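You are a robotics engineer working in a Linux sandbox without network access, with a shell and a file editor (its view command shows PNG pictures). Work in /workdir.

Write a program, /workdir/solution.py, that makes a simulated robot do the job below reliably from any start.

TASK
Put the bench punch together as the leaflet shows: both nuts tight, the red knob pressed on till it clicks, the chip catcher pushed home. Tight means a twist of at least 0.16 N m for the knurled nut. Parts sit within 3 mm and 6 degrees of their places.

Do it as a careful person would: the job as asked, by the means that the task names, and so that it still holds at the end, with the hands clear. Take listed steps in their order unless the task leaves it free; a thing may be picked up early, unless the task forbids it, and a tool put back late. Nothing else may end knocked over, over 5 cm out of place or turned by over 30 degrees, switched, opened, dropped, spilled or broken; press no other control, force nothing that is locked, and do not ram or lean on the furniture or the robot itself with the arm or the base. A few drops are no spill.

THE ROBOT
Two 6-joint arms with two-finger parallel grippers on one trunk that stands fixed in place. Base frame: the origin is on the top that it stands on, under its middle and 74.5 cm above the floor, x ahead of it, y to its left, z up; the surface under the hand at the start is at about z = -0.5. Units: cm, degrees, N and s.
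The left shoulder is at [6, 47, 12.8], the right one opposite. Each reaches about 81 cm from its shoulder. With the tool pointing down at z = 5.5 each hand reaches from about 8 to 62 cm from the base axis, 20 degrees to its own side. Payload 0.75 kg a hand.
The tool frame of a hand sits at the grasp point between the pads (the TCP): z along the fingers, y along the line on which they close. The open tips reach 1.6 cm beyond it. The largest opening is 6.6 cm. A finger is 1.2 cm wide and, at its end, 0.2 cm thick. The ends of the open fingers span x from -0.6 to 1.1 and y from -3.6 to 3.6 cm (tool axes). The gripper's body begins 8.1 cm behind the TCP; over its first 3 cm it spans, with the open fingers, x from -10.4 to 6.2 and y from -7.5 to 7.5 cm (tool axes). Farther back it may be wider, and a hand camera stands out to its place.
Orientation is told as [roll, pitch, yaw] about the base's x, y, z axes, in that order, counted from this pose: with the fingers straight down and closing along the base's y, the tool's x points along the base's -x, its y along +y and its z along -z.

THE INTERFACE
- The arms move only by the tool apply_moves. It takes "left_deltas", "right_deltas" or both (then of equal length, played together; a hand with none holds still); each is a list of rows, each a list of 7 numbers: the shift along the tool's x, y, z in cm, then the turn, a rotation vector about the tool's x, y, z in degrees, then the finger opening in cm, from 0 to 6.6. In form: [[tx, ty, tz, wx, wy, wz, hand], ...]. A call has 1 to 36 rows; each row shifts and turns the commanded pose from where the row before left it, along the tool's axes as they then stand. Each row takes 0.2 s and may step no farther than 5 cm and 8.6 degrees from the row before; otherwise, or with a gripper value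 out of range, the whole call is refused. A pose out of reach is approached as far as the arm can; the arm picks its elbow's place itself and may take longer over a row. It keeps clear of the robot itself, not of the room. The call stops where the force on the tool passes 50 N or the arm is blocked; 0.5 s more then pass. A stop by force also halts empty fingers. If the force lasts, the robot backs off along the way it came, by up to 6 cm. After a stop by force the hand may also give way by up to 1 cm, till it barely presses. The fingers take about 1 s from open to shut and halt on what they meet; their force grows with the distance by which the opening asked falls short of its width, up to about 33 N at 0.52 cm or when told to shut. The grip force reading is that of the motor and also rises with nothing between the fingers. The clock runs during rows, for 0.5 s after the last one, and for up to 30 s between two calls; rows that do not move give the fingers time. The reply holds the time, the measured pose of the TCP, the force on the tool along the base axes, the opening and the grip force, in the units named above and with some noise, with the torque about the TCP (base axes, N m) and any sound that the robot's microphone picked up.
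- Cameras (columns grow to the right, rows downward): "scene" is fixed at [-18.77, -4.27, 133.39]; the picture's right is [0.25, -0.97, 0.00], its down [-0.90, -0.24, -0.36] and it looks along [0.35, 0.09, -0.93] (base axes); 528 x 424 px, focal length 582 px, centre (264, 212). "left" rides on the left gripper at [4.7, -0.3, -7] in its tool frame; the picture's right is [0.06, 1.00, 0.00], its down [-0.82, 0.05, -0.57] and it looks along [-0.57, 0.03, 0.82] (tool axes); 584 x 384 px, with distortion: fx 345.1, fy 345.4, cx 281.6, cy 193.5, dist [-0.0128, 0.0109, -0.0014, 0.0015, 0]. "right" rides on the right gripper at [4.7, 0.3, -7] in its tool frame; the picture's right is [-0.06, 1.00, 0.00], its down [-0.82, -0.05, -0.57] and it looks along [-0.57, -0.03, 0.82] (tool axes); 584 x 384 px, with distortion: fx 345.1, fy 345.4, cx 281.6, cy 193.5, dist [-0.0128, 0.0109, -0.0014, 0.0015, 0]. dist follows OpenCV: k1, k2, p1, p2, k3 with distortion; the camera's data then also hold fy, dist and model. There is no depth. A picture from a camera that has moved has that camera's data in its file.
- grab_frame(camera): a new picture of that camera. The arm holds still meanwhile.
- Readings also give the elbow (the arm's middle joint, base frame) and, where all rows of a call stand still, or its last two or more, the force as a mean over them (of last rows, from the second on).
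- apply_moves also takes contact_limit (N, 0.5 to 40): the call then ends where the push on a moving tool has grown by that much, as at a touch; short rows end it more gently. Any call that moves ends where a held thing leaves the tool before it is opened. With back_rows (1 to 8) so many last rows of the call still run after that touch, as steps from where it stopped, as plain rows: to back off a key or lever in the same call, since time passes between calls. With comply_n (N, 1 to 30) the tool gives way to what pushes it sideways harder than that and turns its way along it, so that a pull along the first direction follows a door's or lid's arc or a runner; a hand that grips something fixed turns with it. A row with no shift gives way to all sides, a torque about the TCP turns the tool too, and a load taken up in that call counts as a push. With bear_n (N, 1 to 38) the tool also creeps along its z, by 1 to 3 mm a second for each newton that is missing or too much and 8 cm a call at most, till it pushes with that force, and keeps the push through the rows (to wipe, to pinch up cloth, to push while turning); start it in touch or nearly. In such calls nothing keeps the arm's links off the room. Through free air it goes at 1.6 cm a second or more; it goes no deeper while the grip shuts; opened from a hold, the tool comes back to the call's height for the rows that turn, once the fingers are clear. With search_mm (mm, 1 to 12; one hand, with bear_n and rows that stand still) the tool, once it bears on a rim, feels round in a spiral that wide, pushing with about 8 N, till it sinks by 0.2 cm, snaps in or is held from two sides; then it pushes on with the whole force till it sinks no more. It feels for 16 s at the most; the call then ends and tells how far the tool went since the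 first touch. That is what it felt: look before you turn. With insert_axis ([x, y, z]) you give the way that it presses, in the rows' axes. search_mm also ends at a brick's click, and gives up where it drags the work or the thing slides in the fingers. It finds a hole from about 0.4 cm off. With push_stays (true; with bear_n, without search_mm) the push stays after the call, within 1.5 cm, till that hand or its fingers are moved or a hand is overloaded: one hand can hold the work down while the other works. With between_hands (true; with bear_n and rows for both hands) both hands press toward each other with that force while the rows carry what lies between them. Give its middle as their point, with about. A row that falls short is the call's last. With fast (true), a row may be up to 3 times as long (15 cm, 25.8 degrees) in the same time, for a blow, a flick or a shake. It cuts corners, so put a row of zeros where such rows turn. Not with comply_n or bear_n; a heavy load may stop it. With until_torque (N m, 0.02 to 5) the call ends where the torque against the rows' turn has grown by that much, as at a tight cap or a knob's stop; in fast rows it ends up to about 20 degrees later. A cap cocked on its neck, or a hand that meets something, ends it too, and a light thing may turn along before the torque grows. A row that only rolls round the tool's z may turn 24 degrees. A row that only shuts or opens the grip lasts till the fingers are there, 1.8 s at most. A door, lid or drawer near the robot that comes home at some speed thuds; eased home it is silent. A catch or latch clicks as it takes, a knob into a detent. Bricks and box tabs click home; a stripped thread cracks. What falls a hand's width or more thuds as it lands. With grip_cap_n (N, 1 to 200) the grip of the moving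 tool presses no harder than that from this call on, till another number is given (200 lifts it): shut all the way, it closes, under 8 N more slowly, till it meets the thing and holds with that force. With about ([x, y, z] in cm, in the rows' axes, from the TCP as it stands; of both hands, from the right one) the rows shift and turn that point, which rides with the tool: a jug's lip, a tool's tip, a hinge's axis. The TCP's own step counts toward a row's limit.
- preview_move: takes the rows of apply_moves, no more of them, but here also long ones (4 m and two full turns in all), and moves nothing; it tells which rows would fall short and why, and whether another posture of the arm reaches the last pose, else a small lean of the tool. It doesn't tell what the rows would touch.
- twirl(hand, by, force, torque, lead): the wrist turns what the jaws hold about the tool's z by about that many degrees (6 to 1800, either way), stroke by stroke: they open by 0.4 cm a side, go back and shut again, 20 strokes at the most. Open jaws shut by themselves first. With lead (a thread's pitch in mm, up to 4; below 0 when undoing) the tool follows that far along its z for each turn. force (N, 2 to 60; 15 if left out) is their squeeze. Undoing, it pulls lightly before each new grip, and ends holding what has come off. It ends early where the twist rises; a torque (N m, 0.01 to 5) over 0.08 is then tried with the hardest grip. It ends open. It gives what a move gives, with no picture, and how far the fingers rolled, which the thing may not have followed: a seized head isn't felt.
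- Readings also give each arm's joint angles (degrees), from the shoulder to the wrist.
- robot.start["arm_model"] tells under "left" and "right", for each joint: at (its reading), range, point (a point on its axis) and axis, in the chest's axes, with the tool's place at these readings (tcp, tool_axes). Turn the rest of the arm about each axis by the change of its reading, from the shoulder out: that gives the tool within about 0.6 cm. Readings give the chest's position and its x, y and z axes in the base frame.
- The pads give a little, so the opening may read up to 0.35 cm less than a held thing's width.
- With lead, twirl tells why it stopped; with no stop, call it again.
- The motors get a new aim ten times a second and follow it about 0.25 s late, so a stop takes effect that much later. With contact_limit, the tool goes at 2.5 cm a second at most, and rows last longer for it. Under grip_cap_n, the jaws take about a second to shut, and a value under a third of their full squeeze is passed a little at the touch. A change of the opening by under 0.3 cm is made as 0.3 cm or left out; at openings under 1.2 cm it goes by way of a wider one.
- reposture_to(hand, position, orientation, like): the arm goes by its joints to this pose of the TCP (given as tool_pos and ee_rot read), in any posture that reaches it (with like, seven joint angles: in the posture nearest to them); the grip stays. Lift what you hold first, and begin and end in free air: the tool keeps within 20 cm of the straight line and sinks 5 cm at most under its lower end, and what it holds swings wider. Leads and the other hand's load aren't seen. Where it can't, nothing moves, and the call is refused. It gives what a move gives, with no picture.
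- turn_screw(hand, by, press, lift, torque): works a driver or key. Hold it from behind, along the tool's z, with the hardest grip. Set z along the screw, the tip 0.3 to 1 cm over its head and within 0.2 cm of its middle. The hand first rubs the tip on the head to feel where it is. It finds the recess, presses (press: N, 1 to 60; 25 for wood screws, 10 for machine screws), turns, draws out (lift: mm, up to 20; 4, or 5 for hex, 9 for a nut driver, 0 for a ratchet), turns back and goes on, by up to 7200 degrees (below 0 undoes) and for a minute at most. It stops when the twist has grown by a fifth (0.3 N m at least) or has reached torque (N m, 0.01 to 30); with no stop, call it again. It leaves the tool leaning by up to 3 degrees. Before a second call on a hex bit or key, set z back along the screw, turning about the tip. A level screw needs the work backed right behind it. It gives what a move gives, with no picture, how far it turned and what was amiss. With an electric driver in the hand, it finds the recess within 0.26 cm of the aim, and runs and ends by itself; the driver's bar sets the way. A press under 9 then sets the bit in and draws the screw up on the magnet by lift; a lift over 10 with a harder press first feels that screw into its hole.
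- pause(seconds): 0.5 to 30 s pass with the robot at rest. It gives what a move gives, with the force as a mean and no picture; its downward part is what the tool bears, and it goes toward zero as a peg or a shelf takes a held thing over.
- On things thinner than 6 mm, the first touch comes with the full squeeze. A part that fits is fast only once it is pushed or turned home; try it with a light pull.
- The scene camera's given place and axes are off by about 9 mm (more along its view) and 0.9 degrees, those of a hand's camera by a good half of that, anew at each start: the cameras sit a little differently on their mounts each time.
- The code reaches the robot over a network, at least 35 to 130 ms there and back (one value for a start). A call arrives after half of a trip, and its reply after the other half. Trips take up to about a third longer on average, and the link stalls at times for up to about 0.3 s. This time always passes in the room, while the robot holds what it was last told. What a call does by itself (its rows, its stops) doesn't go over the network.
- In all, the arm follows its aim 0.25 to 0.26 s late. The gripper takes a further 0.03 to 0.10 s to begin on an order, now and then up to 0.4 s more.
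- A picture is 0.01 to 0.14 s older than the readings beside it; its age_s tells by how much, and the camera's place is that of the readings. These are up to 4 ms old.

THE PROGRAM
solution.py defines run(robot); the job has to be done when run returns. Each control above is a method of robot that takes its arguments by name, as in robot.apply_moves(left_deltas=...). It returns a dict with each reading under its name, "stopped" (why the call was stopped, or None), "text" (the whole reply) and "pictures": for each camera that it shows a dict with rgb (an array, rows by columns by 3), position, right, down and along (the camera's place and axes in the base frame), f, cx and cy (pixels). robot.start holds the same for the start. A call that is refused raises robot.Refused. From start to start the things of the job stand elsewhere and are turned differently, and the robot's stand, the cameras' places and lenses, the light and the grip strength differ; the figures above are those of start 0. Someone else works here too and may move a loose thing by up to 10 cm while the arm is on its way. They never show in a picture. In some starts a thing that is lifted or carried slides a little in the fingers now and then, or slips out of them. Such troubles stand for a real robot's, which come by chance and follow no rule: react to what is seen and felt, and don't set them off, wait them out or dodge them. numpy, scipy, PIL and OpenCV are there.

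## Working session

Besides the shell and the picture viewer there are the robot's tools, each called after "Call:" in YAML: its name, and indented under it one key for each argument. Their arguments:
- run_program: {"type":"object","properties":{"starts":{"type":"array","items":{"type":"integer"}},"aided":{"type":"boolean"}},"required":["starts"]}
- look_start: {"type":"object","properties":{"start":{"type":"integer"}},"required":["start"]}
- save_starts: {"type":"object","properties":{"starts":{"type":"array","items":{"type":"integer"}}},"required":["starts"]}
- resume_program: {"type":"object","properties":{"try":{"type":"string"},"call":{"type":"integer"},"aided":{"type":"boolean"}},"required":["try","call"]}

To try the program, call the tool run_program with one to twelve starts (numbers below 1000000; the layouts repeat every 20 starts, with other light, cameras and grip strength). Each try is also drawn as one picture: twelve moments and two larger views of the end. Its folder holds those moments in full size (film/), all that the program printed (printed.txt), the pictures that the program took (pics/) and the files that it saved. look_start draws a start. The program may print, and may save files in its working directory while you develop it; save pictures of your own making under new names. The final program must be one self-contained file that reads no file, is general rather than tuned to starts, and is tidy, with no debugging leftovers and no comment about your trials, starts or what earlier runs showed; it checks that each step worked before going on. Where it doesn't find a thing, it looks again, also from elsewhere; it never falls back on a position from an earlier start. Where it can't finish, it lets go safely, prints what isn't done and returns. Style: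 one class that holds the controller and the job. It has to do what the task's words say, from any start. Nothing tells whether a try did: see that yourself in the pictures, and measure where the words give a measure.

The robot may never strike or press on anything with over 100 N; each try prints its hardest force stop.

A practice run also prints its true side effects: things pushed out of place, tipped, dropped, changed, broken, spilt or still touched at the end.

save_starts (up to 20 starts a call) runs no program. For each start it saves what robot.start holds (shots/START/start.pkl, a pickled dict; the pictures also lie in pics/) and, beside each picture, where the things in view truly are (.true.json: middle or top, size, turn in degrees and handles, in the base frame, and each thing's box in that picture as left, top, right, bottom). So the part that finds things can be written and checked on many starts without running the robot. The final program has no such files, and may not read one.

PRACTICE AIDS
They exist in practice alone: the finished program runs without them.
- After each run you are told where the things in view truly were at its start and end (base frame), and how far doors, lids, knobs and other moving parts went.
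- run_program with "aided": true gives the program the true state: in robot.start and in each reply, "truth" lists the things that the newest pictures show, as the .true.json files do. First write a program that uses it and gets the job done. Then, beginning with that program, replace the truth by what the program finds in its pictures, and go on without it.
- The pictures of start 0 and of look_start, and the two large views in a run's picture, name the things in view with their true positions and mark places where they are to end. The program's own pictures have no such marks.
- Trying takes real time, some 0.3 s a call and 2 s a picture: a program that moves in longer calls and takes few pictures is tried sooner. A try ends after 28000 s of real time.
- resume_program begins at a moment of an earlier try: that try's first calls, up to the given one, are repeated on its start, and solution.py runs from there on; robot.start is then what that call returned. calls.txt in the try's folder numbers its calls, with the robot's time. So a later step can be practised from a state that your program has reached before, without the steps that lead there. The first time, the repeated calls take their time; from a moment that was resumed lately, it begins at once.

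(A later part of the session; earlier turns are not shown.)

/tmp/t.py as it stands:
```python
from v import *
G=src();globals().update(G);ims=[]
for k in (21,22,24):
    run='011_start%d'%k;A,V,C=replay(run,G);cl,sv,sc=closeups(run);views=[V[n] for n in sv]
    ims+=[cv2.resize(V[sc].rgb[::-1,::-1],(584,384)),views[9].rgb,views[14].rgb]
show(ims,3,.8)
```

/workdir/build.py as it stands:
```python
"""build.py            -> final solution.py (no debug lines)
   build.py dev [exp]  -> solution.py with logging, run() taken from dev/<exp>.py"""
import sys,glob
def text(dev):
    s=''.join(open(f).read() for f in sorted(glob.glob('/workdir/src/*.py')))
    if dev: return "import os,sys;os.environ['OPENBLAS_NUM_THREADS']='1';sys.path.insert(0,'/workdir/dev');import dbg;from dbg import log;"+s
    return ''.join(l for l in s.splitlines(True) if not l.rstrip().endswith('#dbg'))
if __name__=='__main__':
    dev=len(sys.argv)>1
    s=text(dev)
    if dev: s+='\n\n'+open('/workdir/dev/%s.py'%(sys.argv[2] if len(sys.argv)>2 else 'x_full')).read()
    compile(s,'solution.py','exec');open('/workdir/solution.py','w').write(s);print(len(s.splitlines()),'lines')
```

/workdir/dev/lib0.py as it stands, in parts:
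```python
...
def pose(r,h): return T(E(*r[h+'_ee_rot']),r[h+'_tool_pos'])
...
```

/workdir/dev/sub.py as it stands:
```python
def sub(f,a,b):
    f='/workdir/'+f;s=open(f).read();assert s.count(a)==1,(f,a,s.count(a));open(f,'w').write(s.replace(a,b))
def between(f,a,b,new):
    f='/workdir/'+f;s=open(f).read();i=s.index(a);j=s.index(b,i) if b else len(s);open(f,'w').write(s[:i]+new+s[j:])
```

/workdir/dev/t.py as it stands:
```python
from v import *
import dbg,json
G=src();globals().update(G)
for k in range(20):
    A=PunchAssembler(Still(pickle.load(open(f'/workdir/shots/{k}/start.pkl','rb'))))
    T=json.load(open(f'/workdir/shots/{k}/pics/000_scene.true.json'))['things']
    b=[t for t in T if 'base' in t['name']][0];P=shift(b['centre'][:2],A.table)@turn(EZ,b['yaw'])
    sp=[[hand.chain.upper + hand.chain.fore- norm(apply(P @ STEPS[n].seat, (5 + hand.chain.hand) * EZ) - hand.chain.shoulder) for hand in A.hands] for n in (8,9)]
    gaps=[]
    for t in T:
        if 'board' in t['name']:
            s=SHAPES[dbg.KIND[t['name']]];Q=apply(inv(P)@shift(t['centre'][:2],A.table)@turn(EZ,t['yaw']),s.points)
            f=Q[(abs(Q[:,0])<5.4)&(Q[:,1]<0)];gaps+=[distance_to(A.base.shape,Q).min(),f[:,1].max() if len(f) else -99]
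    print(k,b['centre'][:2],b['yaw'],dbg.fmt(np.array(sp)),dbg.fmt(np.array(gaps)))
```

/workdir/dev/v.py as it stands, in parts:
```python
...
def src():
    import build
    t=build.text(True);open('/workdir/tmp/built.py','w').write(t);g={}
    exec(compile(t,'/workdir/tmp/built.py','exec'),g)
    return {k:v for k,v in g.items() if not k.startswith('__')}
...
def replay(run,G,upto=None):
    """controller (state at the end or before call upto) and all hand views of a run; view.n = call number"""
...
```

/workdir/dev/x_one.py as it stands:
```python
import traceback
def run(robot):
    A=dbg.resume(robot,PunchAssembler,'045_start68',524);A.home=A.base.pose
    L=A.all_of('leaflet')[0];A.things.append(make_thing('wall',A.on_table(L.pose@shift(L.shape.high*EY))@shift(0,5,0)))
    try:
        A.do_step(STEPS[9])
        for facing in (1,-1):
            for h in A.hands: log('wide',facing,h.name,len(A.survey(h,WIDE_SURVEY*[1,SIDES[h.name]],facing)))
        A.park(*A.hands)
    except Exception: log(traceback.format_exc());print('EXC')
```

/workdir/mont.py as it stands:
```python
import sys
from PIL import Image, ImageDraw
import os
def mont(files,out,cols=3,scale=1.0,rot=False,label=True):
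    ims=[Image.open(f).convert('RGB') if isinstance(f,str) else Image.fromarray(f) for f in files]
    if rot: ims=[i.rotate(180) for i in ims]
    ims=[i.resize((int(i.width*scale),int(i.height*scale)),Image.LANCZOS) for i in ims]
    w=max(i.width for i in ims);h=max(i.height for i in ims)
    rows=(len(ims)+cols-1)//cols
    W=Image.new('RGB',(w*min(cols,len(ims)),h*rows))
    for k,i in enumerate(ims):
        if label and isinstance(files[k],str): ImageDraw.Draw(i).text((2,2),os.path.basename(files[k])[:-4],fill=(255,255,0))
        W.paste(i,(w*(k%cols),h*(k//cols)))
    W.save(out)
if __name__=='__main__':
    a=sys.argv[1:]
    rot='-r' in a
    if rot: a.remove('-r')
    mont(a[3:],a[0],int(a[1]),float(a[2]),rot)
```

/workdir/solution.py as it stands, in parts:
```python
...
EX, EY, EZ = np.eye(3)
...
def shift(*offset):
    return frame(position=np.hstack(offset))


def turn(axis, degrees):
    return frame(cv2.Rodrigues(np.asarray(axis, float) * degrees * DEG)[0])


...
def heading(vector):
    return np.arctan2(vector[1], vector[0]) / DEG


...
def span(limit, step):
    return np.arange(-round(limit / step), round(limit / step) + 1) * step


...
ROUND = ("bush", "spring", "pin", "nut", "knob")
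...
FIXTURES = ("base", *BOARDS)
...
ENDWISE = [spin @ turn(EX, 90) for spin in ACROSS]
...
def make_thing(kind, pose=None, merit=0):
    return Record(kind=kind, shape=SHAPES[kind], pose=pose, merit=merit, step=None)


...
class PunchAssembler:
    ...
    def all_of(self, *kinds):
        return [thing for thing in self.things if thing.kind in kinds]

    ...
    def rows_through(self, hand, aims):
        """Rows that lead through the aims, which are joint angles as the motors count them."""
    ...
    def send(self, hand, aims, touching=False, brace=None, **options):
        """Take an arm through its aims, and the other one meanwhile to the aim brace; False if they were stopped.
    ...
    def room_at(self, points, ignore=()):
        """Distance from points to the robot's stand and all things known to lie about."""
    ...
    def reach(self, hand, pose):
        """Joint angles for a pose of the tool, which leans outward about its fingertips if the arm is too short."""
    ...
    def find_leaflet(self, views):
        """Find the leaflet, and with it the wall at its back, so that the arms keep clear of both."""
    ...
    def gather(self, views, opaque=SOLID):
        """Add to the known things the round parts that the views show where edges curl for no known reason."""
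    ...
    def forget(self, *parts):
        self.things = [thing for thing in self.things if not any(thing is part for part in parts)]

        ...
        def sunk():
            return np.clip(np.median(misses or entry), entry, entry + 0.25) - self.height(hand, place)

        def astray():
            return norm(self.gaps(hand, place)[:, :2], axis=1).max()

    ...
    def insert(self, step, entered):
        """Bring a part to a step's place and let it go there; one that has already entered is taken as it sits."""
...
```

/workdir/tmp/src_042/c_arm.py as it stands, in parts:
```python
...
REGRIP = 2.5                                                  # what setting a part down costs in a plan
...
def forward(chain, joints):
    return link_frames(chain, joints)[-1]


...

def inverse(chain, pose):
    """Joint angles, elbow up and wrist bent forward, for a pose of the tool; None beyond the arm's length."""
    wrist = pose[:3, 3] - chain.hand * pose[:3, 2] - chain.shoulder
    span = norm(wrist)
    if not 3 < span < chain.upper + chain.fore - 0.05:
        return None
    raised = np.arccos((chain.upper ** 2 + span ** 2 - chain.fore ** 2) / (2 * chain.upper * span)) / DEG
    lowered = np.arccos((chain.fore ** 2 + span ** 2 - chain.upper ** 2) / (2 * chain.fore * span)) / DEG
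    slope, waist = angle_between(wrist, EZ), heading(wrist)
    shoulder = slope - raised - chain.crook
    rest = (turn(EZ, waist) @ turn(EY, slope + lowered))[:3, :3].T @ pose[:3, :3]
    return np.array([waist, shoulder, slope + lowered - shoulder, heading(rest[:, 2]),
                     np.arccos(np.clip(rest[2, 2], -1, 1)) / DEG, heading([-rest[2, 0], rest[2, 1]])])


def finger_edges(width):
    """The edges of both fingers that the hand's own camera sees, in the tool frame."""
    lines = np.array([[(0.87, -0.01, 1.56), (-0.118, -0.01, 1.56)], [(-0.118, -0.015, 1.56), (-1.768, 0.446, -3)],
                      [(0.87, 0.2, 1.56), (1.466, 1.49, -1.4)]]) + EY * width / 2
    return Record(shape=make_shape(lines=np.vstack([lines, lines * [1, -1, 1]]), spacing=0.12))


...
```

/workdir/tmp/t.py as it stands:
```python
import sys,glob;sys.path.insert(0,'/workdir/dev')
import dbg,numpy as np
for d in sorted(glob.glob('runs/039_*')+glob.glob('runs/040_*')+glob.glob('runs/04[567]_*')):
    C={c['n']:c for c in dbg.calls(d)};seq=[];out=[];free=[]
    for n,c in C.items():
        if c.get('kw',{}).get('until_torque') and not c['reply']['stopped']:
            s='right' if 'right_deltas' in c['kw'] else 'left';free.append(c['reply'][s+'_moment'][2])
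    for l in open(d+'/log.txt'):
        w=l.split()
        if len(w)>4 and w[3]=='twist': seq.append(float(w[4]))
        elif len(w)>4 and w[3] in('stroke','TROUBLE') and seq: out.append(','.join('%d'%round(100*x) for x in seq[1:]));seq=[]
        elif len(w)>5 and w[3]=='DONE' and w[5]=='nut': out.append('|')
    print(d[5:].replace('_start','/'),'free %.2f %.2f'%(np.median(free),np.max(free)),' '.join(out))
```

```bash
cd /workdir && sed -i 's/free=\[\]/free=[0.1]/; s/glob.glob(.runs.039_\*.)+//' tmp/t.py && python3 tmp/t.py
```

```text
040/61 free 0.11 0.14 41,41,40,36,48 | 31,30,33,34,34,38,38,38 22,25,30,34,30,36,31,31 26,24,26,23,28,29,32,30 31,28,31,33 |
040/62 free 0.10 0.14 30,32,33,34,36,35,38,38 32,40,38,43 | 31,32,35,35,35,41,38,36 36,38,37,41,41,42,43 |
040/63 free 0.13 0.20 29,35,39,36,40,41,41,42 28,36,39,45 | 25,33,32,30,34,31,37,36 32,36,41,37,40,40,42,39 16,39 |
040/69 free 0.11 0.14 34,34,35,37,36,38,33,36 39,40,37,42,35,37,39,45 | 35,32,36,37,40,41,42,43 29,28,37,33,38,36,38,37 30,39 |
040/71 free 0.11 0.16 25,27,19,32,31,21,8,30 42,42,40,38,38,39,40,42 31,40 | 25,30,30,33,30,31,33,34 34,36,36,40,37,38,34,38 33,36,39 |
040/78 free 0.11 0.17 33,40,40,38,34,31,34,29 25,43 | 34,32,33,33,35,37,35,36 21,39,40,42,42,40,40,38 12,12,15,22,26,32,29,31 26,38 |
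045/68 free 0.11 0.17 14,20,25,29,34,35,36,38 28,25,38,41,36,39,41,44 | 27,31,33,31,35,33,36,31 13,14,21,27,24,38,35,36 17,19,33,34,36,39 |
045/70 free 0.12 0.14 34,28,37,37,36,34,37,34 31,39,38,43 | 32,36,37,35,39,40,37,40 32,42,37,39,44 |
045/81 free 0.10 0.16 32,33,40,40,37,41,39,40 28,40,40,39,35,40,38,41 18,24,31,33,36,35,33,33 28,27,30,30,33 | 36,37,40,39,39,39,39,41 37,41,31,36,39,37,35,40 7,35,42 |
045/82 free 0.11 0.15 30,30,34,29,37,35,35,35 28,35,39,36,41,37,39,42 37,36,44 | 26,34,39,35,38,38,42,36 41,48 |
045/84 free 0.11 0.15 33,37,37,35,36,38,39,38 15,36,35,40,33,38,40,58 | 33,35,35,35,36,38,38,35 34,37,39,39,39,40,49 |
045/85 free 0.10 0.14 30,31,30,37,38,37,36,38 29,39,39,38,39,45 | 24,30,26,28,25,29,34,29 29,37,41,36,38,60 |
045/89 free 0.11 0.15 35,36,36,37,40,40,35,38 9,40,40,36,45 | 30,30,31,36,36,34,37,37 18,43 |
045/92 free 0.11 0.15 29,39,33,40,39,39,37,40 37,37,41,48 | 17,30,30,29,30,29,34,37 31,39,41,40,40,40,39,43 |
045/95 free 0.12 0.17 34,34,34,39,39,36,39,41 12,40,43 | 33,32,31,37,38,35,35,41 28,36,39,39,41,39,42,40 37,41 |
045/97 free 0.11 0.16 25,30,35,32,38,39,35,37 20,27,38,42,42,46 | 26,27,33,31,31,37,30,37 26,37,32,37,36,40,41,38 16,19,29,32,39 |
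046/68 free 0.09 0.12 21,26,23,24,31,31,35,36
047/68 free 0.11 0.15 15,16,24,30,31,31,35,37
```

```bash
cd /workdir && sed -i '/A.do_step/d' dev/x_one.py && python3 build.py dev x_one
```

```text
1951 lines
```

Call:
resume_program:
  try: "045_start68"
  call: 524
  aided: true

```text
start 68: the program ran to its end; ended at 1279 s after 97 calls; force stops 0; side effects: none; picture: runs/048_start68/film.png
truly, at the start (base frame, cm): bench punch base middle [22.8, -3.9, 5.3], turned 36.0 degrees; chip catcher middle [19.4, 30.6, 1.0], turned -149.0 degrees; guide block middle [39.8, 30.2, 1.8], turned -107.0 degrees; press bar middle [30.3, 23.1, 2.2], turned -97.0 degrees; die bush middle [16.0, -24.1, 1.0], turned -97.0 degrees; punch spring middle [25.7, -24.9, 1.3], turned -97.0 degrees; cutter pin middle [24.3, -21.1, 2.5], turned 31.0 degrees; die bush middle [19.8, -35.3, 1.0], turned -160.0 degrees; punch spring middle [27.6, -29.3, 1.3], turned -79.0 degrees; cutter pin middle [29.9, -39.5, 1.7], turned -8.0 degrees; knurled nut middle [12.1, -20.0, 0.8], turned -46.0 degrees; knurled nut middle [8.9, -31.3, 0.8], turned 24.0 degrees; palm knob middle [17.1, 14.3, 1.5], turned 58.0 degrees; punch leaflet middle [49.5, -6.6, 12.6], turned -97.0 degrees; punch parts board middle [21.8, -28.0, 1.1], turned -97.0 degrees; punch bar board middle [28.1, 23.3, 0.2], turned -97.0 degrees
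truly, at the end (base frame, cm): bench punch base middle [22.7, -4.0, 5.3], turned 37.0 degrees; chip catcher middle [19.4, 30.6, 1.0], turned -149.0 degrees; guide block middle [22.8, -4.0, 4.8], turned 37.0 degrees; press bar middle [22.7, -4.1, 9.8], turned -143.0 degrees; die bush middle [25.8, -1.7, 2.8], turned -76.0 degrees; punch spring middle [26.0, -1.6, 6.5], turned -3.0 degrees; cutter pin middle [26.0, -1.6, 6.4], turned 1.0 degrees; knurled nut middle [14.5, -10.1, 10.8], turned -26.0 degrees; knurled nut middle [8.9, -31.3, 0.8], turned 24.0 degrees; palm knob middle [17.1, 14.3, 1.5], turned 58.0 degrees; punch parts board middle [21.8, -28.0, 1.1], turned -97.0 degrees; punch bar board middle [28.1, 23.3, 0.2], turned -97.0 degrees
```

```bash
cd /workdir && grep -v "every row" runs/048_start68/log.txt | cut -c1-150 | tail -20
```

```text
 547  1158    1 wide 1 left 11
 573  1201    2 wide 1 right 11
 597  1238    3 wide -1 left 11
 620  1275    4 wide -1 right 11
```

```bash
cd /workdir && python3 build.py && awk 'length>126 {print NR": "$0}' solution.py; python3 - <<'EOF'
import ast,collections
s=open('/workdir/solution.py').read();t=ast.parse(s)
names=collections.Counter(n.id for n in ast.walk(t) if isinstance(n,ast.Name) and isinstance(n.ctx,ast.Load))
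attrs=collections.Counter(n.attr for n in ast.walk(t) if isinstance(n,ast.Attribute) and isinstance(n.ctx,ast.Load))
for n in ast.walk(t):
    if isinstance(n,ast.FunctionDef):
        if not names[n.name] and not attrs[n.name]: print('unused def',n.name)
        st={x.id for x in ast.walk(n) if isinstance(x,ast.Name) and isinstance(x.ctx,ast.Store)}|{a.arg for a in n.args.args};ld={x.id for x in ast.walk(n) if isinstance(x,ast.Name) and isinstance(x.ctx,ast.Load)}
        if st-ld-{'_','self'}: print(n.name,st-ld)
for n in t.body:
    if isinstance(n,ast.Assign):
        for x in ast.walk(n.targets[0]):
            if isinstance(x,ast.Name) and not names[x.id]: print('unused',x.id)
print({n.attr for n in ast.walk(t) if isinstance(n,ast.Attribute) and isinstance(n.ctx,ast.Store)}-set(attrs),[n.name for n in t.body if isinstance(n,ast.ClassDef)])
EOF
```

```text
1908 lines
542: WIDE_SURVEY = np.array([(11, 30), (11, 10), (25, 5), (38, 5), (36, 20), (24, 22), (26, 37), (28, 52), (42, 48), (48, 35), (48, 20)])
629:             moves[partner.name + "_deltas"] = self.rows_through(partner, [*np.linspace(partner.aim, brace, len(rows))[1:], brace])
693:         poses = [forward(hand.chain, aim) for aim in np.linspace(hand.aim, joints - hand.offsets + [0, 0, 0.7, 0, -0.7, 0], 6)]
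901:         found.merit = found.count * (1 - 0.4 / max(found.share, 0.01)) * thing.shape.spacing * (1 + 0.4 * (thing.kind == "spring"))
912:                 ahead = np.all(np.abs(middles[:, :2]) < middles[:, 2:] * [0.85, 0.6] + norm(shape.high - shape.middle), axis=1)
960:                 slope, arm, place = np.zeros((6, len(spread))), 12 * (hand is self.hands[1]), 25 + 3 * FIXTURES.index(sighting.thing.kind)
1073:             edges[..., :2] = edges[..., :2] @ turn(EZ, 2 * heading([link[0, 0] + link[1, 1], link[1, 0] - link[0, 1]]))[:2, :2]
1206:         return min(self.hands, key=lambda hand: norm(hand.chain.shoulder - point) + 0.5 * norm(self.tool(hand)[:3, 3] - point))
1303:             handling = REGRIP / 2 + 0.6 * (not usual) + 2 * (spins is ENDWISE) + norm(hand.chain.shoulder - part.pose[:3, 3]) / 200
1304:             for spin, pitch in itertools.product(spins, sorted({*span(slant, 10), *span(7.5 * (part.kind == "nut" and usual), 2.5)})):
1403:                 return Record(cost=totals[nodes[-1]], grip=take.grip, tool=take.tool, goal=put.tool @ put.grip.pose, final=put.final)
1537:             self.send(hand, [self.reach(hand, shift(0, 0, -0.1 * row) @ forward(hand.chain, hand.aim)) for row in range(1, 21)],
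1565:             if attempt % 2 and kind in ROUND and sunk() > -0.4 and astray() < 0.7 and (sunk() < 0.7 * depth or astray() > 0.35):
1587:             self.glide(hand, place @ shift(0, 0, goal) @ inv(hand.grip), 0.04 if wiggle else 0.2, wiggle=wiggle, touching=True)
unused def __init__
overviews {'total'}
set() ['PunchAssembler']
```

```bash
cd /workdir && cp solution.py tmp/before_wrap.py && cat > tmp/e.py <<'EOF'
import sys,glob;sys.path.insert(0,'/workdir/dev')
from sub import *
def anyw(a,b):
    f=[f for f in glob.glob('/workdir/src/*.py') if a in open(f).read()];assert len(f)==1,a;sub(f[0][9:],a,b)
anyw('(26, 37), (28, 52),','(26, 37),\n                        (28, 52),')
anyw('self.rows_through(partner, [*np','self.rows_through(\n                partner, [*np')
anyw('forward(hand.chain, aim) for aim in np.linspace','forward(hand.chain, aim)\n                 for aim in np.linspace')
anyw('found.merit = found.count * (1 - 0.4 / max(found.share, 0.01)) * thing.shape.spacing * (1 + 0.4 * (thing.kind == "spring"))','found.merit = (found.count * (1 - 0.4 / max(found.share, 0.01)) * thing.shape.spacing\n                       * (1 + 0.4 * (thing.kind == "spring")))')
anyw('[0.85, 0.6] + norm(shape.high - shape.middle), axis=1)','[0.85, 0.6] + norm(shape.high - shape.middle),\n                               axis=1)')
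anyw('slope, arm, place = np.zeros((6, len(spread))), 12 * (hand is self.hands[1]), 25 + 3 * FIXTURES.index(sighting.thing.kind)','slope = np.zeros((6, len(spread)))\n                arm, place = 12 * (hand is self.hands[1]), 25 + 3 * FIXTURES.index(sighting.thing.kind)')
anyw('edges[..., :2] = edges[..., :2] @ turn(EZ, 2 * heading([link[0, 0] + link[1, 1], link[1, 0] - link[0, 1]]))[:2, :2]','spin = heading([link[0, 0] + link[1, 1], link[1, 0] - link[0, 1]])\n            edges[..., :2] = edges[..., :2] @ turn(EZ, 2 * spin)[:2, :2]')
anyw('min(self.hands, key=lambda hand: norm(hand.chain.shoulder - point)','min(self.hands,\n                   key=lambda hand: norm(hand.chain.shoulder - point)')
anyw('handling = REGRIP / 2 + 0.6 * (not usual) + 2 * (spins is ENDWISE) + norm(hand.chain.shoulder - part.pose[:3, 3]) / 200','handling = (REGRIP / 2 + 0.6 * (not usual) + 2 * (spins is ENDWISE)\n                        + norm(hand.chain.shoulder - part.pose[:3, 3]) / 200)')
anyw('for spin, pitch in itertools.product(spins, sorted({*span(slant, 10), *span(7.5 * (part.kind == "nut" and usual), 2.5)})):','pitches = sorted({*span(slant, 10), *span(7.5 * (part.kind == "nut" and usual), 2.5)})\n            for spin, pitch in itertools.product(spins, pitches):')
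anyw('tool=take.tool, goal=put.tool','tool=take.tool,\n                              goal=put.tool')
anyw('''            self.send(hand, [self.reach(hand, shift(0, 0, -0.1 * row) @ forward(hand.chain, hand.aim)) for row in range(1, 21)],
                      True, contact_limit=0.5)''','''            aims = [self.reach(hand, shift(0, 0, -0.1 * row) @ forward(hand.chain, hand.aim)) for row in range(1, 21)]
            self.send(hand, aims, True, contact_limit=0.5)''')
anyw('''            if attempt % 2 and kind in ROUND and sunk() > -0.4 and astray() < 0.7 and (sunk() < 0.7 * depth or astray() > 0.35):''','''            on_rim = sunk() > -0.4 and astray() < 0.7 and (sunk() < 0.7 * depth or astray() > 0.35)
            if attempt % 2 and kind in ROUND and on_rim:''')
anyw('0.04 if wiggle else 0.2, wiggle=wiggle, touching=True)','0.04 if wiggle else 0.2,\n                       wiggle=wiggle, touching=True)')
s=open('/workdir/src/c_arm.py').read();i=s.index('def inverse(');j=s.index('def finger_edges');import re
open('/workdir/src/c_arm.py','w').write(s[:i]+re.sub(r'\bspan\b','length',s[i:j])+s[j:])
EOF
python3 tmp/e.py && python3 build.py && diff tmp/before_wrap.py solution.py | grep '^>' | cut -c1-140; grep -c "dbg\|log(\|truth" solution.py; cp solution.py tmp/final_049.py; rm -rf tmp/src_049; cp -r src tmp/src_049
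```

```text
1921 lines
>     length = norm(wrist)
>     if not 3 < length < chain.upper + chain.fore - 0.05:
>     raised = np.arccos((chain.upper ** 2 + length ** 2 - chain.fore ** 2) / (2 * chain.upper * length)) / DEG
>     lowered = np.arccos((chain.fore ** 2 + length ** 2 - chain.upper ** 2) / (2 * chain.fore * length)) / DEG
> WIDE_SURVEY = np.array([(11, 30), (11, 10), (25, 5), (38, 5), (36, 20), (24, 22), (26, 37),
>                         (28, 52), (42, 48), (48, 35), (48, 20)])
>             moves[partner.name + "_deltas"] = self.rows_through(
>                 partner, [*np.linspace(partner.aim, brace, len(rows))[1:], brace])
>         poses = [forward(hand.chain, aim)
>                  for aim in np.linspace(hand.aim, joints - hand.offsets + [0, 0, 0.7, 0, -0.7, 0], 6)]
>         found.merit = (found.count * (1 - 0.4 / max(found.share, 0.01)) * thing.shape.spacing
>                        * (1 + 0.4 * (thing.kind == "spring")))
>                 ahead = np.all(np.abs(middles[:, :2]) < middles[:, 2:] * [0.85, 0.6] + norm(shape.high - shape.middle),
>                                axis=1)
>                 slope = np.zeros((6, len(spread)))
>                 arm, place = 12 * (hand is self.hands[1]), 25 + 3 * FIXTURES.index(sighting.thing.kind)
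>             spin = heading([link[0, 0] + link[1, 1], link[1, 0] - link[0, 1]])
>             edges[..., :2] = edges[..., :2] @ turn(EZ, 2 * spin)[:2, :2]
>         return min(self.hands,
>                    key=lambda hand: norm(hand.chain.shoulder - point) + 0.5 * norm(self.tool(hand)[:3, 3] - point))
>             handling = (REGRIP / 2 + 0.6 * (not usual) + 2 * (spins is ENDWISE)
>                         + norm(hand.chain.shoulder - part.pose[:3, 3]) / 200)
>             pitches = sorted({*span(slant, 10), *span(7.5 * (part.kind == "nut" and usual), 2.5)})
>             for spin, pitch in itertools.product(spins, pitches):
>                 return Record(cost=totals[nodes[-1]], grip=take.grip, tool=take.tool,
>                               goal=put.tool @ put.grip.pose, final=put.final)
>             aims = [self.reach(hand, shift(0, 0, -0.1 * row) @ forward(hand.chain, hand.aim)) for row in range(1, 21)]
>             self.send(hand, aims, True, contact_limit=0.5)
>             on_rim = sunk() > -0.4 and astray() < 0.7 and (sunk() < 0.7 * depth or astray() > 0.35)
>             if attempt % 2 and kind in ROUND and on_rim:
>             self.glide(hand, place @ shift(0, 0, goal) @ inv(hand.grip), 0.04 if wiggle else 0.2,
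>                        wiggle=wiggle, touching=True)
0
```

```bash
cd /workdir && cat > tmp/t.py <<'EOF'
import sys;sys.path.insert(0,'/workdir/dev')
import v,numpy as np,dbg
G=v.src();globals().update(G)
for run in ('045_start68','045_start84'):
    A,views,C=v.replay(run,G,66);A.things.append(make_thing('wall'));L=A.all_of('leaflet')[0];L.merit=0;L.pose=None
    ns=sorted(views.idx);A.find_leaflet([views[n] for n in ns[:6]]);A.find_leaflet([views[n] for n in ns[15:21]]);W=A.all_of('wall')[0]
    print(run,L.merit,W.pose[:3,3],W.pose[:3,1],A.room_at(np.array([[59.58,-42.07,24.9],[45,-42,20],[50,40,20.]])))
    A.forget(*A.all_of(*ROUND));dbg._S['echo']=False;G['log']=lambda *a:None
    import os;os.chdir('/workdir/tmp');A.gather([views[n] for n in ns[6:15]+ns[21:30]]);print([(t.kind,round(t.merit)) for t in A.all_of(*ROUND)])
EOF
python3 tmp/t.py; cmp solution.py tmp/final_049.py && echo same
```

```text
   0     0    3 leaflet 1.00 110.88 [40.02 -5.35 -0.17]
   0     0    6 leaflet 1.00 101.64 [40.08 -5.26 -0.22]
045_start68 110.880005 [59.307 -7.683 -0.73 ] [ 0.993 -0.115  0.   ] [-4.216 31.772 36.97 ]
[('spring', 34), ('pin', 35), ('bush', 24), ('nut', 28), ('pin', 28), ('nut', 25), ('spring', 37), ('bush', 31), ('knob', 29)]
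   0     0   22 leaflet 0.98 89.04 [46.33 -8.11 0.34]
   0     0   25 leaflet 1.00 78.12 [46.25 -8.14 0.30]
045_start84 89.039406 [65.848 -8.792 -0.225] [ 0.999 -0.033  0.   ] [ 5.17  31.772 36.97 ]
[('spring', 37), ('spring', 29), ('knob', 15), ('nut', 32), ('nut', 34), ('pin', 36), ('bush', 31), ('bush', 28), ('pin', 38), ('spring', 12)]
same
```

Call:
run_program:
  starts: [108,111,112,113,114,115,116,117,118,119]

```text
start 108: the program ran to its end; ended at 1052 s after 578 calls; force stops 0; side effects: none; picture: runs/049_start108/film.png
truly, at the start (base frame, cm): bench punch base middle [22.8, -3.9, 5.3], turned 36.0 degrees; chip catcher middle [19.4, 30.6, 1.0], turned -149.0 degrees; guide block middle [39.8, 30.2, 1.8], turned -107.0 degrees; press bar middle [30.3, 23.1, 2.2], turned -97.0 degrees; die bush middle [16.0, -24.1, 1.0], turned -97.0 degrees; punch spring middle [25.7, -24.9, 1.3], turned -97.0 degrees; cutter pin middle [24.3, -21.1, 2.5], turned 31.0 degrees; die bush middle [19.8, -35.3, 1.0], turned -160.0 degrees; punch spring middle [27.6, -29.3, 1.3], turned -79.0 degrees; cutter pin middle [29.5, -39.6, 1.7], turned -14.0 degrees; knurled nut middle [12.1, -20.0, 0.8], turned -46.0 degrees; knurled nut middle [8.9, -31.3, 0.8], turned 24.0 degrees; palm knob middle [17.1, 14.3, 1.5], turned 58.0 degrees; punch parts board middle [21.8, -28.0, 1.1], turned -97.0 degrees; punch leaflet middle [49.5, -6.6, 12.6], turned -97.0 degrees; punch bar board middle [28.1, 23.3, 0.2], turned -97.0 degrees
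truly, at the end (base frame, cm): bench punch base middle [22.8, -3.9, 5.3], turned 36.0 degrees; chip catcher middle [19.4, 30.6, 1.0], turned -149.0 degrees; guide block middle [39.8, 30.2, 1.8], turned -107.0 degrees; press bar middle [30.3, 23.1, 2.2], turned -97.0 degrees; die bush middle [19.5, -6.3, 2.8], turned 0.0 degrees; punch spring middle [25.7, -24.9, 1.3], turned -97.0 degrees; cutter pin middle [24.3, -21.1, 2.5], turned 31.0 degrees; die bush middle [28.8, -25.0, 1.0], turned 107.0 degrees; punch spring middle [27.2, -31.6, 1.3], turned -89.0 degrees; cutter pin middle [29.5, -39.6, 1.7], turned -14.0 degrees; knurled nut middle [12.1, -20.0, 0.8], turned -46.0 degrees; knurled nut middle [8.9, -31.3, 0.8], turned 24.0 degrees; palm knob middle [17.1, 14.3, 1.5], turned 58.0 degrees; punch parts board middle [21.8, -28.0, 1.1], turned -97.0 degrees; punch bar board middle [28.1, 23.3, 0.2], turned -97.0 degrees
Stopped, as no bush was found. Not fitted: bush, guide, spring, spring, pin, pin, bar, nut, nut, knob, catcher.

start 111: the program ran to its end; ended at 1817 s after 999 calls; force stops 0; side effects: none; picture: runs/049_start111/film.png
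truly, at the start (base frame, cm): bench punch base middle [25.1, 3.7, 5.0], turned -178.0 degrees; chip catcher middle [15.3, 30.4, 0.7], turned 13.0 degrees; guide block middle [34.0, 23.5, 1.7], turned -92.0 degrees; press bar middle [26.4, 23.7, 1.9], turned -92.0 degrees; die bush middle [16.3, -20.4, 0.7], turned -171.0 degrees; punch spring middle [25.8, -24.3, 1.0], turned -133.0 degrees; cutter pin middle [34.0, -27.1, 2.2], turned 101.0 degrees; die bush middle [16.6, -35.8, 0.7], turned 3.0 degrees; punch spring middle [9.9, -33.5, -0.1], turned 91.0 degrees; cutter pin middle [33.4, -22.3, 2.2], turned 162.0 degrees; knurled nut middle [10.7, -27.2, -0.1], turned -109.0 degrees; knurled nut middle [27.2, -19.8, 0.5], turned -21.0 degrees; palm knob middle [20.0, 19.7, 1.2], turned 144.0 degrees; punch leaflet middle [51.1, -5.1, 12.3], turned -89.0 degrees; punch parts board middle [25.5, -27.9, 0.8], turned -89.0 degrees; punch bar board middle [24.2, 23.8, -0.1], turned -92.0 degrees
truly, at the end (base frame, cm): bench punch base middle [24.9, 3.7, 5.0], turned -175.0 degrees; chip catcher middle [24.8, 5.9, 0.6], turned -175.0 degrees; guide block middle [24.9, 3.7, 4.5], turned 5.0 degrees; press bar middle [25.0, 3.6, 9.6], turned 5.0 degrees; punch spring middle [28.8, 4.0, 6.2], turned -83.0 degrees; die bush middle [20.9, 3.4, 2.5], turned 54.0 degrees; punch spring middle [21.0, 3.3, 6.2], turned -52.0 degrees; knurled nut middle [14.8, 2.7, 10.5], turned -19.0 degrees; knurled nut middle [35.1, 4.6, 10.5], turned 43.0 degrees; palm knob middle [25.0, 3.6, 11.1], turned 151.0 degrees; punch parts board middle [25.5, -27.9, 0.8], turned -89.0 degrees; punch bar board middle [24.2, 23.8, -0.1], turned -92.0 degrees
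The bench punch is together.

start 112: the program ran to its end; ended at 1855 s after 880 calls; force stops 0; side effects: none; picture: runs/049_start112/film.png
truly, at the start (base frame, cm): bench punch base middle [28.9, -7.0, 5.4], turned -137.0 degrees; chip catcher middle [27.7, 23.5, 1.1], turned -2.0 degrees; guide block middle [43.7, 23.1, 2.1], turned -96.0 degrees; press bar middle [36.9, 21.5, 2.3], turned -95.0 degrees; die bush middle [25.9, -21.9, 1.1], turned -161.0 degrees; punch spring middle [27.0, -30.2, 1.4], turned -167.0 degrees; cutter pin middle [33.5, -23.7, 2.6], turned -98.0 degrees; die bush middle [31.0, -38.1, 1.1], turned -33.0 degrees; punch spring middle [19.8, -30.1, 1.4], turned 120.0 degrees; cutter pin middle [19.6, -21.8, 2.6], turned 31.0 degrees; knurled nut middle [23.0, -36.8, 0.9], turned -104.0 degrees; knurled nut middle [18.7, -35.2, 0.9], turned -4.0 degrees; palm knob middle [26.7, 37.4, 1.1], turned 155.0 degrees; punch bar board middle [34.7, 21.7, 0.3], turned -95.0 degrees; punch parts board middle [30.4, -30.4, 1.2], turned -96.0 degrees; punch leaflet middle [58.1, -16.0, 12.7], turned -98.0 degrees
truly, at the end (base frame, cm): bench punch base middle [28.8, -6.0, 5.4], turned -130.0 degrees; chip catcher middle [27.1, -4.6, 1.0], turned -130.0 degrees; guide block middle [28.9, -6.0, 4.9], turned 49.0 degrees; press bar middle [28.9, -6.1, 9.9], turned 50.0 degrees; die bush middle [31.4, -3.0, 2.9], turned -81.0 degrees; punch spring middle [31.5, -3.1, 6.6], turned -163.0 degrees; die bush middle [26.2, -9.1, 2.9], turned 93.0 degrees; punch spring middle [26.3, -9.2, 6.6], turned 139.0 degrees; knurled nut middle [22.2, -13.8, 10.9], turned -68.0 degrees; knurled nut middle [35.4, 1.7, 10.9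], turned 60.0 degrees; palm knob middle [28.9, -6.1, 11.5], turned 6.0 degrees; punch parts board middle [30.5, -30.4, 1.2], turned -96.0 degrees; punch bar board middle [35.0, 21.7, 0.3], turned -95.0 degrees
The bench punch is together.

start 113: the program ran to its end; ended at 1649 s after 759 calls; force stops 0; side effects: none; picture: runs/049_start113/film.png
truly, at the start (base frame, cm): bench punch base middle [27.7, -5.5, 5.8], turned 92.0 degrees; chip catcher middle [19.3, 28.9, 1.5], turned 172.0 degrees; guide block middle [37.9, 35.2, 2.1], turned -94.0 degrees; press bar middle [30.9, 24.4, 2.6], turned -81.0 degrees; die bush middle [43.7, -22.2, 1.4], turned -175.0 degrees; punch spring middle [43.4, -30.6, 1.8], turned -48.0 degrees; cutter pin middle [29.8, -33.5, 2.9], turned 151.0 degrees; die bush middle [28.2, -38.5, 1.4], turned -81.0 degrees; punch spring middle [23.3, -29.1, 1.8], turned -6.0 degrees; cutter pin middle [37.2, -22.9, 2.9], turned -47.0 degrees; knurled nut middle [28.8, -29.2, 1.3], turned -34.0 degrees; knurled nut middle [41.8, -37.4, 1.3], turned -73.0 degrees; palm knob middle [22.1, 19.0, 1.9], turned -159.0 degrees; punch parts board middle [36.5, -30.2, 1.6], turned -83.0 degrees; punch bar board middle [28.7, 24.1, 0.7], turned -81.0 degrees; punch leaflet middle [59.7, -4.2, 13.0], turned -84.0 degrees
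truly, at the end (base frame, cm): bench punch base middle [27.4, -5.5, 5.8], turned 91.0 degrees; chip catcher middle [29.7, -5.5, 1.4], turned 91.0 degrees; guide block middle [27.4, -5.6, 5.3], turned 91.0 degrees; press bar middle [27.4, -5.6, 10.3], turned -89.0 degrees; knurled nut middle [27.6, -15.7, 11.2], turned -27.0 degrees; knurled nut middle [27.2, 4.7, 11.2], turned 24.0 degrees; palm knob middle [27.4, -5.6, 11.8], turned -172.0 degrees; punch parts board middle [36.5, -30.2, 1.6], turned -83.0 degrees; punch bar board middle [28.7, 24.1, 0.7], turned -81.0 degrees
The bench punch is together.

start 114: the program ran to its end; ended at 1820 s after 927 calls; force stops 0; side effects: none; picture: runs/049_start114/film.png
truly, at the start (base frame, cm): bench punch base middle [29.5, -5.0, 5.1], turned 8.0 degrees; chip catcher middle [17.2, 32.5, 0.8], turned -79.0 degrees; guide block middle [38.6, 16.2, 1.8], turned 80.0 degrees; press bar middle [31.3, 22.2, 1.9], turned -90.0 degrees; die bush middle [20.5, -37.3, 0.7], turned -39.0 degrees; punch spring middle [31.0, -22.2, 1.1], turned -66.0 degrees; cutter pin middle [36.0, -29.6, 2.2], turned 103.0 degrees; die bush middle [34.5, -37.6, 0.7], turned -122.0 degrees; punch spring middle [30.4, -35.2, 1.1], turned 164.0 degrees; cutter pin middle [37.0, -23.1, 2.2], turned 95.0 degrees; knurled nut middle [21.3, -23.9, 0.6], turned 132.0 degrees; knurled nut middle [16.7, -31.3, 0.6], turned -112.0 degrees; palm knob middle [24.8, 14.2, 1.2], turned 77.0 degrees; punch parts board middle [28.7, -30.2, 0.9], turned -90.0 degrees; punch leaflet middle [53.8, -5.9, 12.4], turned -90.0 degrees; punch bar board middle [29.1, 22.3, 0.0], turned -90.0 degrees
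truly, at the end (base frame, cm): bench punch base middle [29.4, -5.8, 5.1], turned 8.0 degrees; chip catcher middle [29.7, -8.0, 0.6], turned 8.0 degrees; guide block middle [29.3, -5.7, 4.6], turned -172.0 degrees; press bar middle [29.4, -5.8, 9.6], turned -172.0 degrees; die bush middle [33.3, -5.3, 2.5], turned 31.0 degrees; punch spring middle [25.4, -6.3, 6.3], turned -37.0 degrees; cutter pin middle [33.3, -5.1, 6.2], turned 126.0 degrees; die bush middle [25.4, -6.2, 2.5], turned -40.0 degrees; punch spring middle [33.4, -5.2, 6.3], turned -171.0 degrees; cutter pin middle [25.4, -6.2, 6.2], turned 133.0 degrees; knurled nut middle [19.2, -7.2, 10.6], turned 149.0 degrees; knurled nut middle [39.5, -4.3, 10.6], turned -141.0 degrees; palm knob middle [29.4, -5.8, 11.1], turned 69.0 degrees; punch parts board middle [28.7, -30.2, 0.9], turned -90.0 degrees; punch bar board middle [29.3, 22.2, 0.0], turned -90.0 degrees
The bench punch is together.

start 115: the program ran to its end; ended at 1653 s after 777 calls; force stops 0; side effects: none; picture: runs/049_start115/film.png
truly, at the start (base frame, cm): bench punch base middle [28.5, 3.1, 5.3], turned 178.0 degrees; chip catcher middle [23.9, 34.1, 1.1], turned -25.0 degrees; guide block middle [42.0, 29.5, 2.1], turned -90.0 degrees; press bar middle [34.4, 29.5, 2.2], turned -90.0 degrees; die bush middle [37.4, -14.9, 1.0], turned 87.0 degrees; punch spring middle [22.9, -20.6, 1.4], turned -83.0 degrees; cutter pin middle [37.6, -20.8, 2.5], turned -39.0 degrees; die bush middle [18.9, -20.8, 1.0], turned 23.0 degrees; punch spring middle [34.2, -29.3, 1.4], turned 6.0 degrees; cutter pin middle [39.4, -26.5, 2.5], turned 22.0 degrees; knurled nut middle [29.7, -13.1, 0.1], turned 21.0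 degrees; knurled nut middle [17.9, -27.0, 0.4], turned -27.0 degrees; palm knob middle [25.2, 14.7, 1.1], turned -11.0 degrees; punch parts board middle [32.3, -23.0, 1.2], turned -90.0 degrees; punch bar board middle [32.2, 29.5, 0.3], turned -90.0 degrees; punch leaflet middle [57.2, 1.5, 12.6], turned -90.0 degrees
truly, at the end (base frame, cm): bench punch base middle [27.4, 4.6, 5.3], turned -179.0 degrees; chip catcher middle [27.4, 6.8, 0.9], turned -179.0 degrees; guide block middle [27.5, 4.6, 4.9], turned 1.0 degrees; press bar middle [27.5, 4.5, 9.9], turned 1.0 degrees; die bush middle [23.4, 4.5, 2.8], turned 134.0 degrees; punch spring middle [31.6, 4.7, 6.5], turned -77.0 degrees; cutter pin middle [31.5, 4.7, 6.5], turned -17.0 degrees; die bush middle [31.5, 4.7, 2.8], turned 57.0 degrees; punch spring middle [23.6, 4.5, 6.5], turned 43.0 degrees; cutter pin middle [23.5, 4.5, 6.5], turned 66.0 degrees; knurled nut middle [17.2, 4.4, 10.8], turned 8.0 degrees; knurled nut middle [37.6, 4.8, 10.8], turned 90.0 degrees; palm knob middle [27.5, 4.5, 11.4], turned -12.0 degrees; punch bar board middle [32.2, 29.5, 0.3], turned -90.0 degrees; punch parts board middle [32.3, -23.0, 1.2], turned -90.0 degrees
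The bench punch is together.

start 116: the program ran to its end; ended at 1705 s after 1282 calls; force stops 0; side effects: none; picture: runs/049_start116/film.png
truly, at the start (base frame, cm): bench punch base middle [26.9, -5.8, 5.0], turned 15.0 degrees; chip catcher middle [18.2, 31.9, 0.8], turned -84.0 degrees; guide block middle [39.0, 22.4, 1.8], turned -91.0 degrees; press bar middle [31.4, 22.5, 1.9], turned -91.0 degrees; die bush middle [35.4, -23.3, 0.7], turned -49.0 degrees; punch spring middle [15.2, -29.9, 1.1], turned -43.0 degrees; cutter pin middle [23.2, -33.6, 2.2], turned 136.0 degrees; die bush middle [22.9, -22.3, 0.7], turned 95.0 degrees; punch spring middle [30.8, -23.1, 1.1], turned 146.0 degrees; cutter pin middle [33.3, -32.6, 2.2], turned 33.0 degrees; knurled nut middle [16.5, -25.4, 0.6], turned 40.0 degrees; knurled nut middle [17.8, -36.9, 0.6], turned -108.0 degrees; palm knob middle [21.2, 13.9, 1.2], turned -75.0 degrees; punch leaflet middle [54.9, -8.2, 12.3], turned -94.0 degrees; punch bar board middle [29.2, 22.6, 0.0], turned -91.0 degrees; punch parts board middle [28.5, -29.8, 0.9], turned -92.0 degrees
truly, at the end (base frame, cm): bench punch base middle [26.8, -5.8, 5.0], turned 15.0 degrees; chip catcher middle [27.4, -8.0, 0.7], turned 15.0 degrees; guide block middle [26.8, -5.8, 4.6], turned -164.0 degrees; press bar middle [26.9, -5.9, 9.6], turned -165.0 degrees; die bush middle [30.6, -4.7, 2.5], turned -33.0 degrees; punch spring middle [30.7, -4.6, 6.3], turned -43.0 degrees; cutter pin middle [30.8, -4.7, 6.2], turned 165.0 degrees; die bush middle [22.9, -6.9, 2.5], turned 139.0 degrees; punch spring middle [23.0, -6.8, 6.3], turned 167.0 degrees; cutter pin middle [23.1, -6.9, 6.2], turned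 61.0 degrees; knurled nut middle [17.0, -8.5, 10.5], turned 62.0 degrees; knurled nut middle [36.7, -3.1, 10.5], turned -118.0 degrees; palm knob middle [26.9, -5.9, 11.1], turned -89.0 degrees; punch parts board middle [28.5, -29.8, 0.9], turned -92.0 degrees; punch bar board middle [29.2, 22.6, 0.0], turned -91.0 degrees
The bench punch is together.

start 117: the program ran to its end; ended at 1946 s after 928 calls; force stops 5, the hardest at 55 N; side effects: none; picture: runs/049_start117/film.png
truly, at the start (base frame, cm): bench punch base middle [26.0, -9.0, 5.2], turned -8.0 degrees; chip catcher middle [24.9, 33.6, 1.0], turned -7.0 degrees; guide block middle [45.7, 25.4, 2.0], turned -94.0 degrees; press bar middle [38.1, 25.9, 2.1], turned -94.0 degrees; die bush middle [26.4, -22.1, 1.0], turned -166.0 degrees; punch spring middle [34.5, -23.8, 1.3], turned -96.0 degrees; cutter pin middle [37.7, -34.8, 2.4], turned 127.0 degrees; die bush middle [35.4, -20.3, 0.9], turned 128.0 degrees; punch spring middle [29.2, -18.5, 1.3], turned -39.0 degrees; cutter pin middle [38.7, -27.8, 2.4], turned -150.0 degrees; knurled nut middle [32.1, -34.8, 0.8], turned 147.0 degrees; knurled nut middle [16.4, -20.7, 0.5], turned 84.0 degrees; palm knob middle [31.0, 17.8, 1.4], turned 8.0 degrees; punch parts board middle [30.7, -27.0, 1.1], turned -96.0 degrees; punch bar board middle [35.9, 26.1, 0.2], turned -94.0 degrees; punch leaflet middle [58.8, -7.9, 12.5], turned -96.0 degrees
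truly, at the end (base frame, cm): bench punch base middle [26.0, -9.1, 5.2], turned -8.0 degrees; chip catcher middle [25.7, -11.3, 0.8], turned -9.0 degrees; guide block middle [25.9, -9.0, 4.8], turned 172.0 degrees; press bar middle [26.1, -9.0, 9.8], turned 172.0 degrees; punch spring middle [29.9, -9.5, 6.5], turned -89.0 degrees; punch spring middle [21.9, -8.4, 6.5], turned -17.0 degrees; knurled nut middle [36.1, -10.5, 10.7], turned 174.0 degrees; knurled nut middle [15.9, -7.6, 10.7], turned 148.0 degrees; palm knob middle [26.1, -9.0, 11.3], turned 6.0 degrees; punch parts board middle [30.7, -27.1, 1.1], turned -96.0 degrees; punch bar board middle [35.9, 26.1, 0.2], turned -94.0 degrees
The bench punch is together.

start 118: the program ran to its end; ended at 1893 s after 910 calls; force stops 0; side effects: none; picture: runs/049_start118/film.png
truly, at the start (base frame, cm): bench punch base middle [28.0, -8.3, 5.1], turned -20.0 degrees; chip catcher middle [26.6, 34.3, 0.8], turned 6.0 degrees; guide block middle [44.3, 15.9, 1.7], turned 94.0 degrees; press bar middle [36.9, 23.6, 1.9], turned -93.0 degrees; die bush middle [41.0, -18.7, -0.1], turned 162.0 degrees; punch spring middle [23.6, -36.9, 1.1], turned -43.0 degrees; cutter pin middle [27.8, -21.8, 2.2], turned 78.0 degrees; die bush middle [35.1, -21.7, 0.7], turned 172.0 degrees; punch spring middle [27.3, -37.2, 1.1], turned -97.0 degrees; cutter pin middle [29.8, -29.6, 0.5], turned 42.0 degrees; knurled nut middle [23.2, -25.6, 0.6], turned -95.0 degrees; knurled nut middle [19.2, -31.5, 0.6], turned -61.0 degrees; palm knob middle [26.0, 25.1, 1.2], turned 68.0 degrees; punch bar board middle [34.7, 23.8, 0.0], turned -93.0 degrees; punch parts board middle [31.8, -29.9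, 0.9], turned -95.0 degrees; punch leaflet middle [60.0, -8.4, 12.3], turned -93.0 degrees
truly, at the end (base frame, cm): bench punch base middle [28.6, -8.4, 5.1], turned -16.0 degrees; chip catcher middle [28.0, -10.5, 0.6], turned -16.0 degrees; guide block middle [28.5, -8.3, 4.6], turned 164.0 degrees; press bar middle [28.6, -8.4, 9.6], turned 164.0 degrees; die bush middle [32.5, -9.4, 2.5], turned 61.0 degrees; punch spring middle [32.4, -9.3, 6.3], turned -16.0 degrees; cutter pin middle [24.7, -7.2, 6.2], turned -106.0 degrees; die bush middle [24.8, -7.2, 2.5], turned -160.0 degrees; punch spring middle [24.7, -7.1, 6.3], turned -85.0 degrees; cutter pin middle [32.3, -9.4, 6.2], turned 73.0 degrees; knurled nut middle [18.8, -5.5, 10.5], turned -61.0 degrees; knurled nut middle [38.4, -11.2, 10.5], turned -56.0 degrees; palm knob middle [28.6, -8.4, 11.1], turned 37.0 degrees; punch parts board middle [32.3, -29.8, 0.9], turned -95.0 degrees; punch bar board middle [34.7, 23.8, 0.0], turned -93.0 degrees
The bench punch is together.

start 119: the program ran to its end; ended at 1904 s after 864 calls; force stops 0; side effects: none; picture: runs/049_start119/film.png
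truly, at the start (base frame, cm): bench punch base middle [31.7, 3.6, 5.3], turned 154.0 degrees; chip catcher middle [28.0, 41.5, 1.0], turned 113.0 degrees; guide block middle [47.9, 41.0, 1.8], turned 72.0 degrees; press bar middle [38.4, 33.5, 2.2], turned -95.0 degrees; die bush middle [27.3, -22.3, 1.0], turned 151.0 degrees; punch spring middle [32.1, -11.7, 1.3], turned -54.0 degrees; cutter pin middle [38.6, -27.1, 2.5], turned -104.0 degrees; die bush middle [32.3, -23.2, 1.0], turned 172.0 degrees; punch spring middle [42.0, -11.4, 1.3], turned -129.0 degrees; cutter pin middle [41.9, -17.7, 2.5], turned 92.0 degrees; knurled nut middle [23.3, -9.7, 0.8], turned 41.0 degrees; knurled nut middle [19.8, -20.0, 0.8], turned -65.0 degrees; palm knob middle [25.3, 23.9, 1.5], turned 5.0 degrees; punch parts board middle [32.5, -18.5, 1.1], turned -96.0 degrees; punch bar board middle [36.2, 33.7, 0.2], turned -95.0 degrees; punch leaflet middle [60.6, 0.7, 12.6], turned -93.0 degrees
truly, at the end (base frame, cm): bench punch base middle [30.5, 2.0, 5.3], turned 144.0 degrees; chip catcher middle [31.8, 3.9, 1.0], turned 144.0 degrees; guide block middle [30.6, 2.0, 4.8], turned -36.0 degrees; press bar middle [30.5, 2.0, 9.9], turned -36.0 degrees; die bush middle [33.7, -0.3, 2.8], turned -163.0 degrees; punch spring middle [33.9, -0.3, 6.5], turned -46.0 degrees; cutter pin middle [27.3, 4.4, 6.5], turned -64.0 degrees; die bush middle [27.2, 4.4, 2.8], turned -135.0 degrees; punch spring middle [27.3, 4.5, 6.5], turned -103.0 degrees; cutter pin middle [33.8, -0.3, 6.5], turned 131.0 degrees; knurled nut middle [38.7, -4.0, 10.8], turned -28.0 degrees; knurled nut middle [22.3, 8.0, 10.8], turned -37.0 degrees; palm knob middle [30.5, 2.0, 11.4], turned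 28.0 degrees; punch bar board middle [36.2, 33.7, 0.2], turned -95.0 degrees; punch parts board middle [32.5, -18.5, 1.1], turned -96.0 degrees
The bench punch is together.
```

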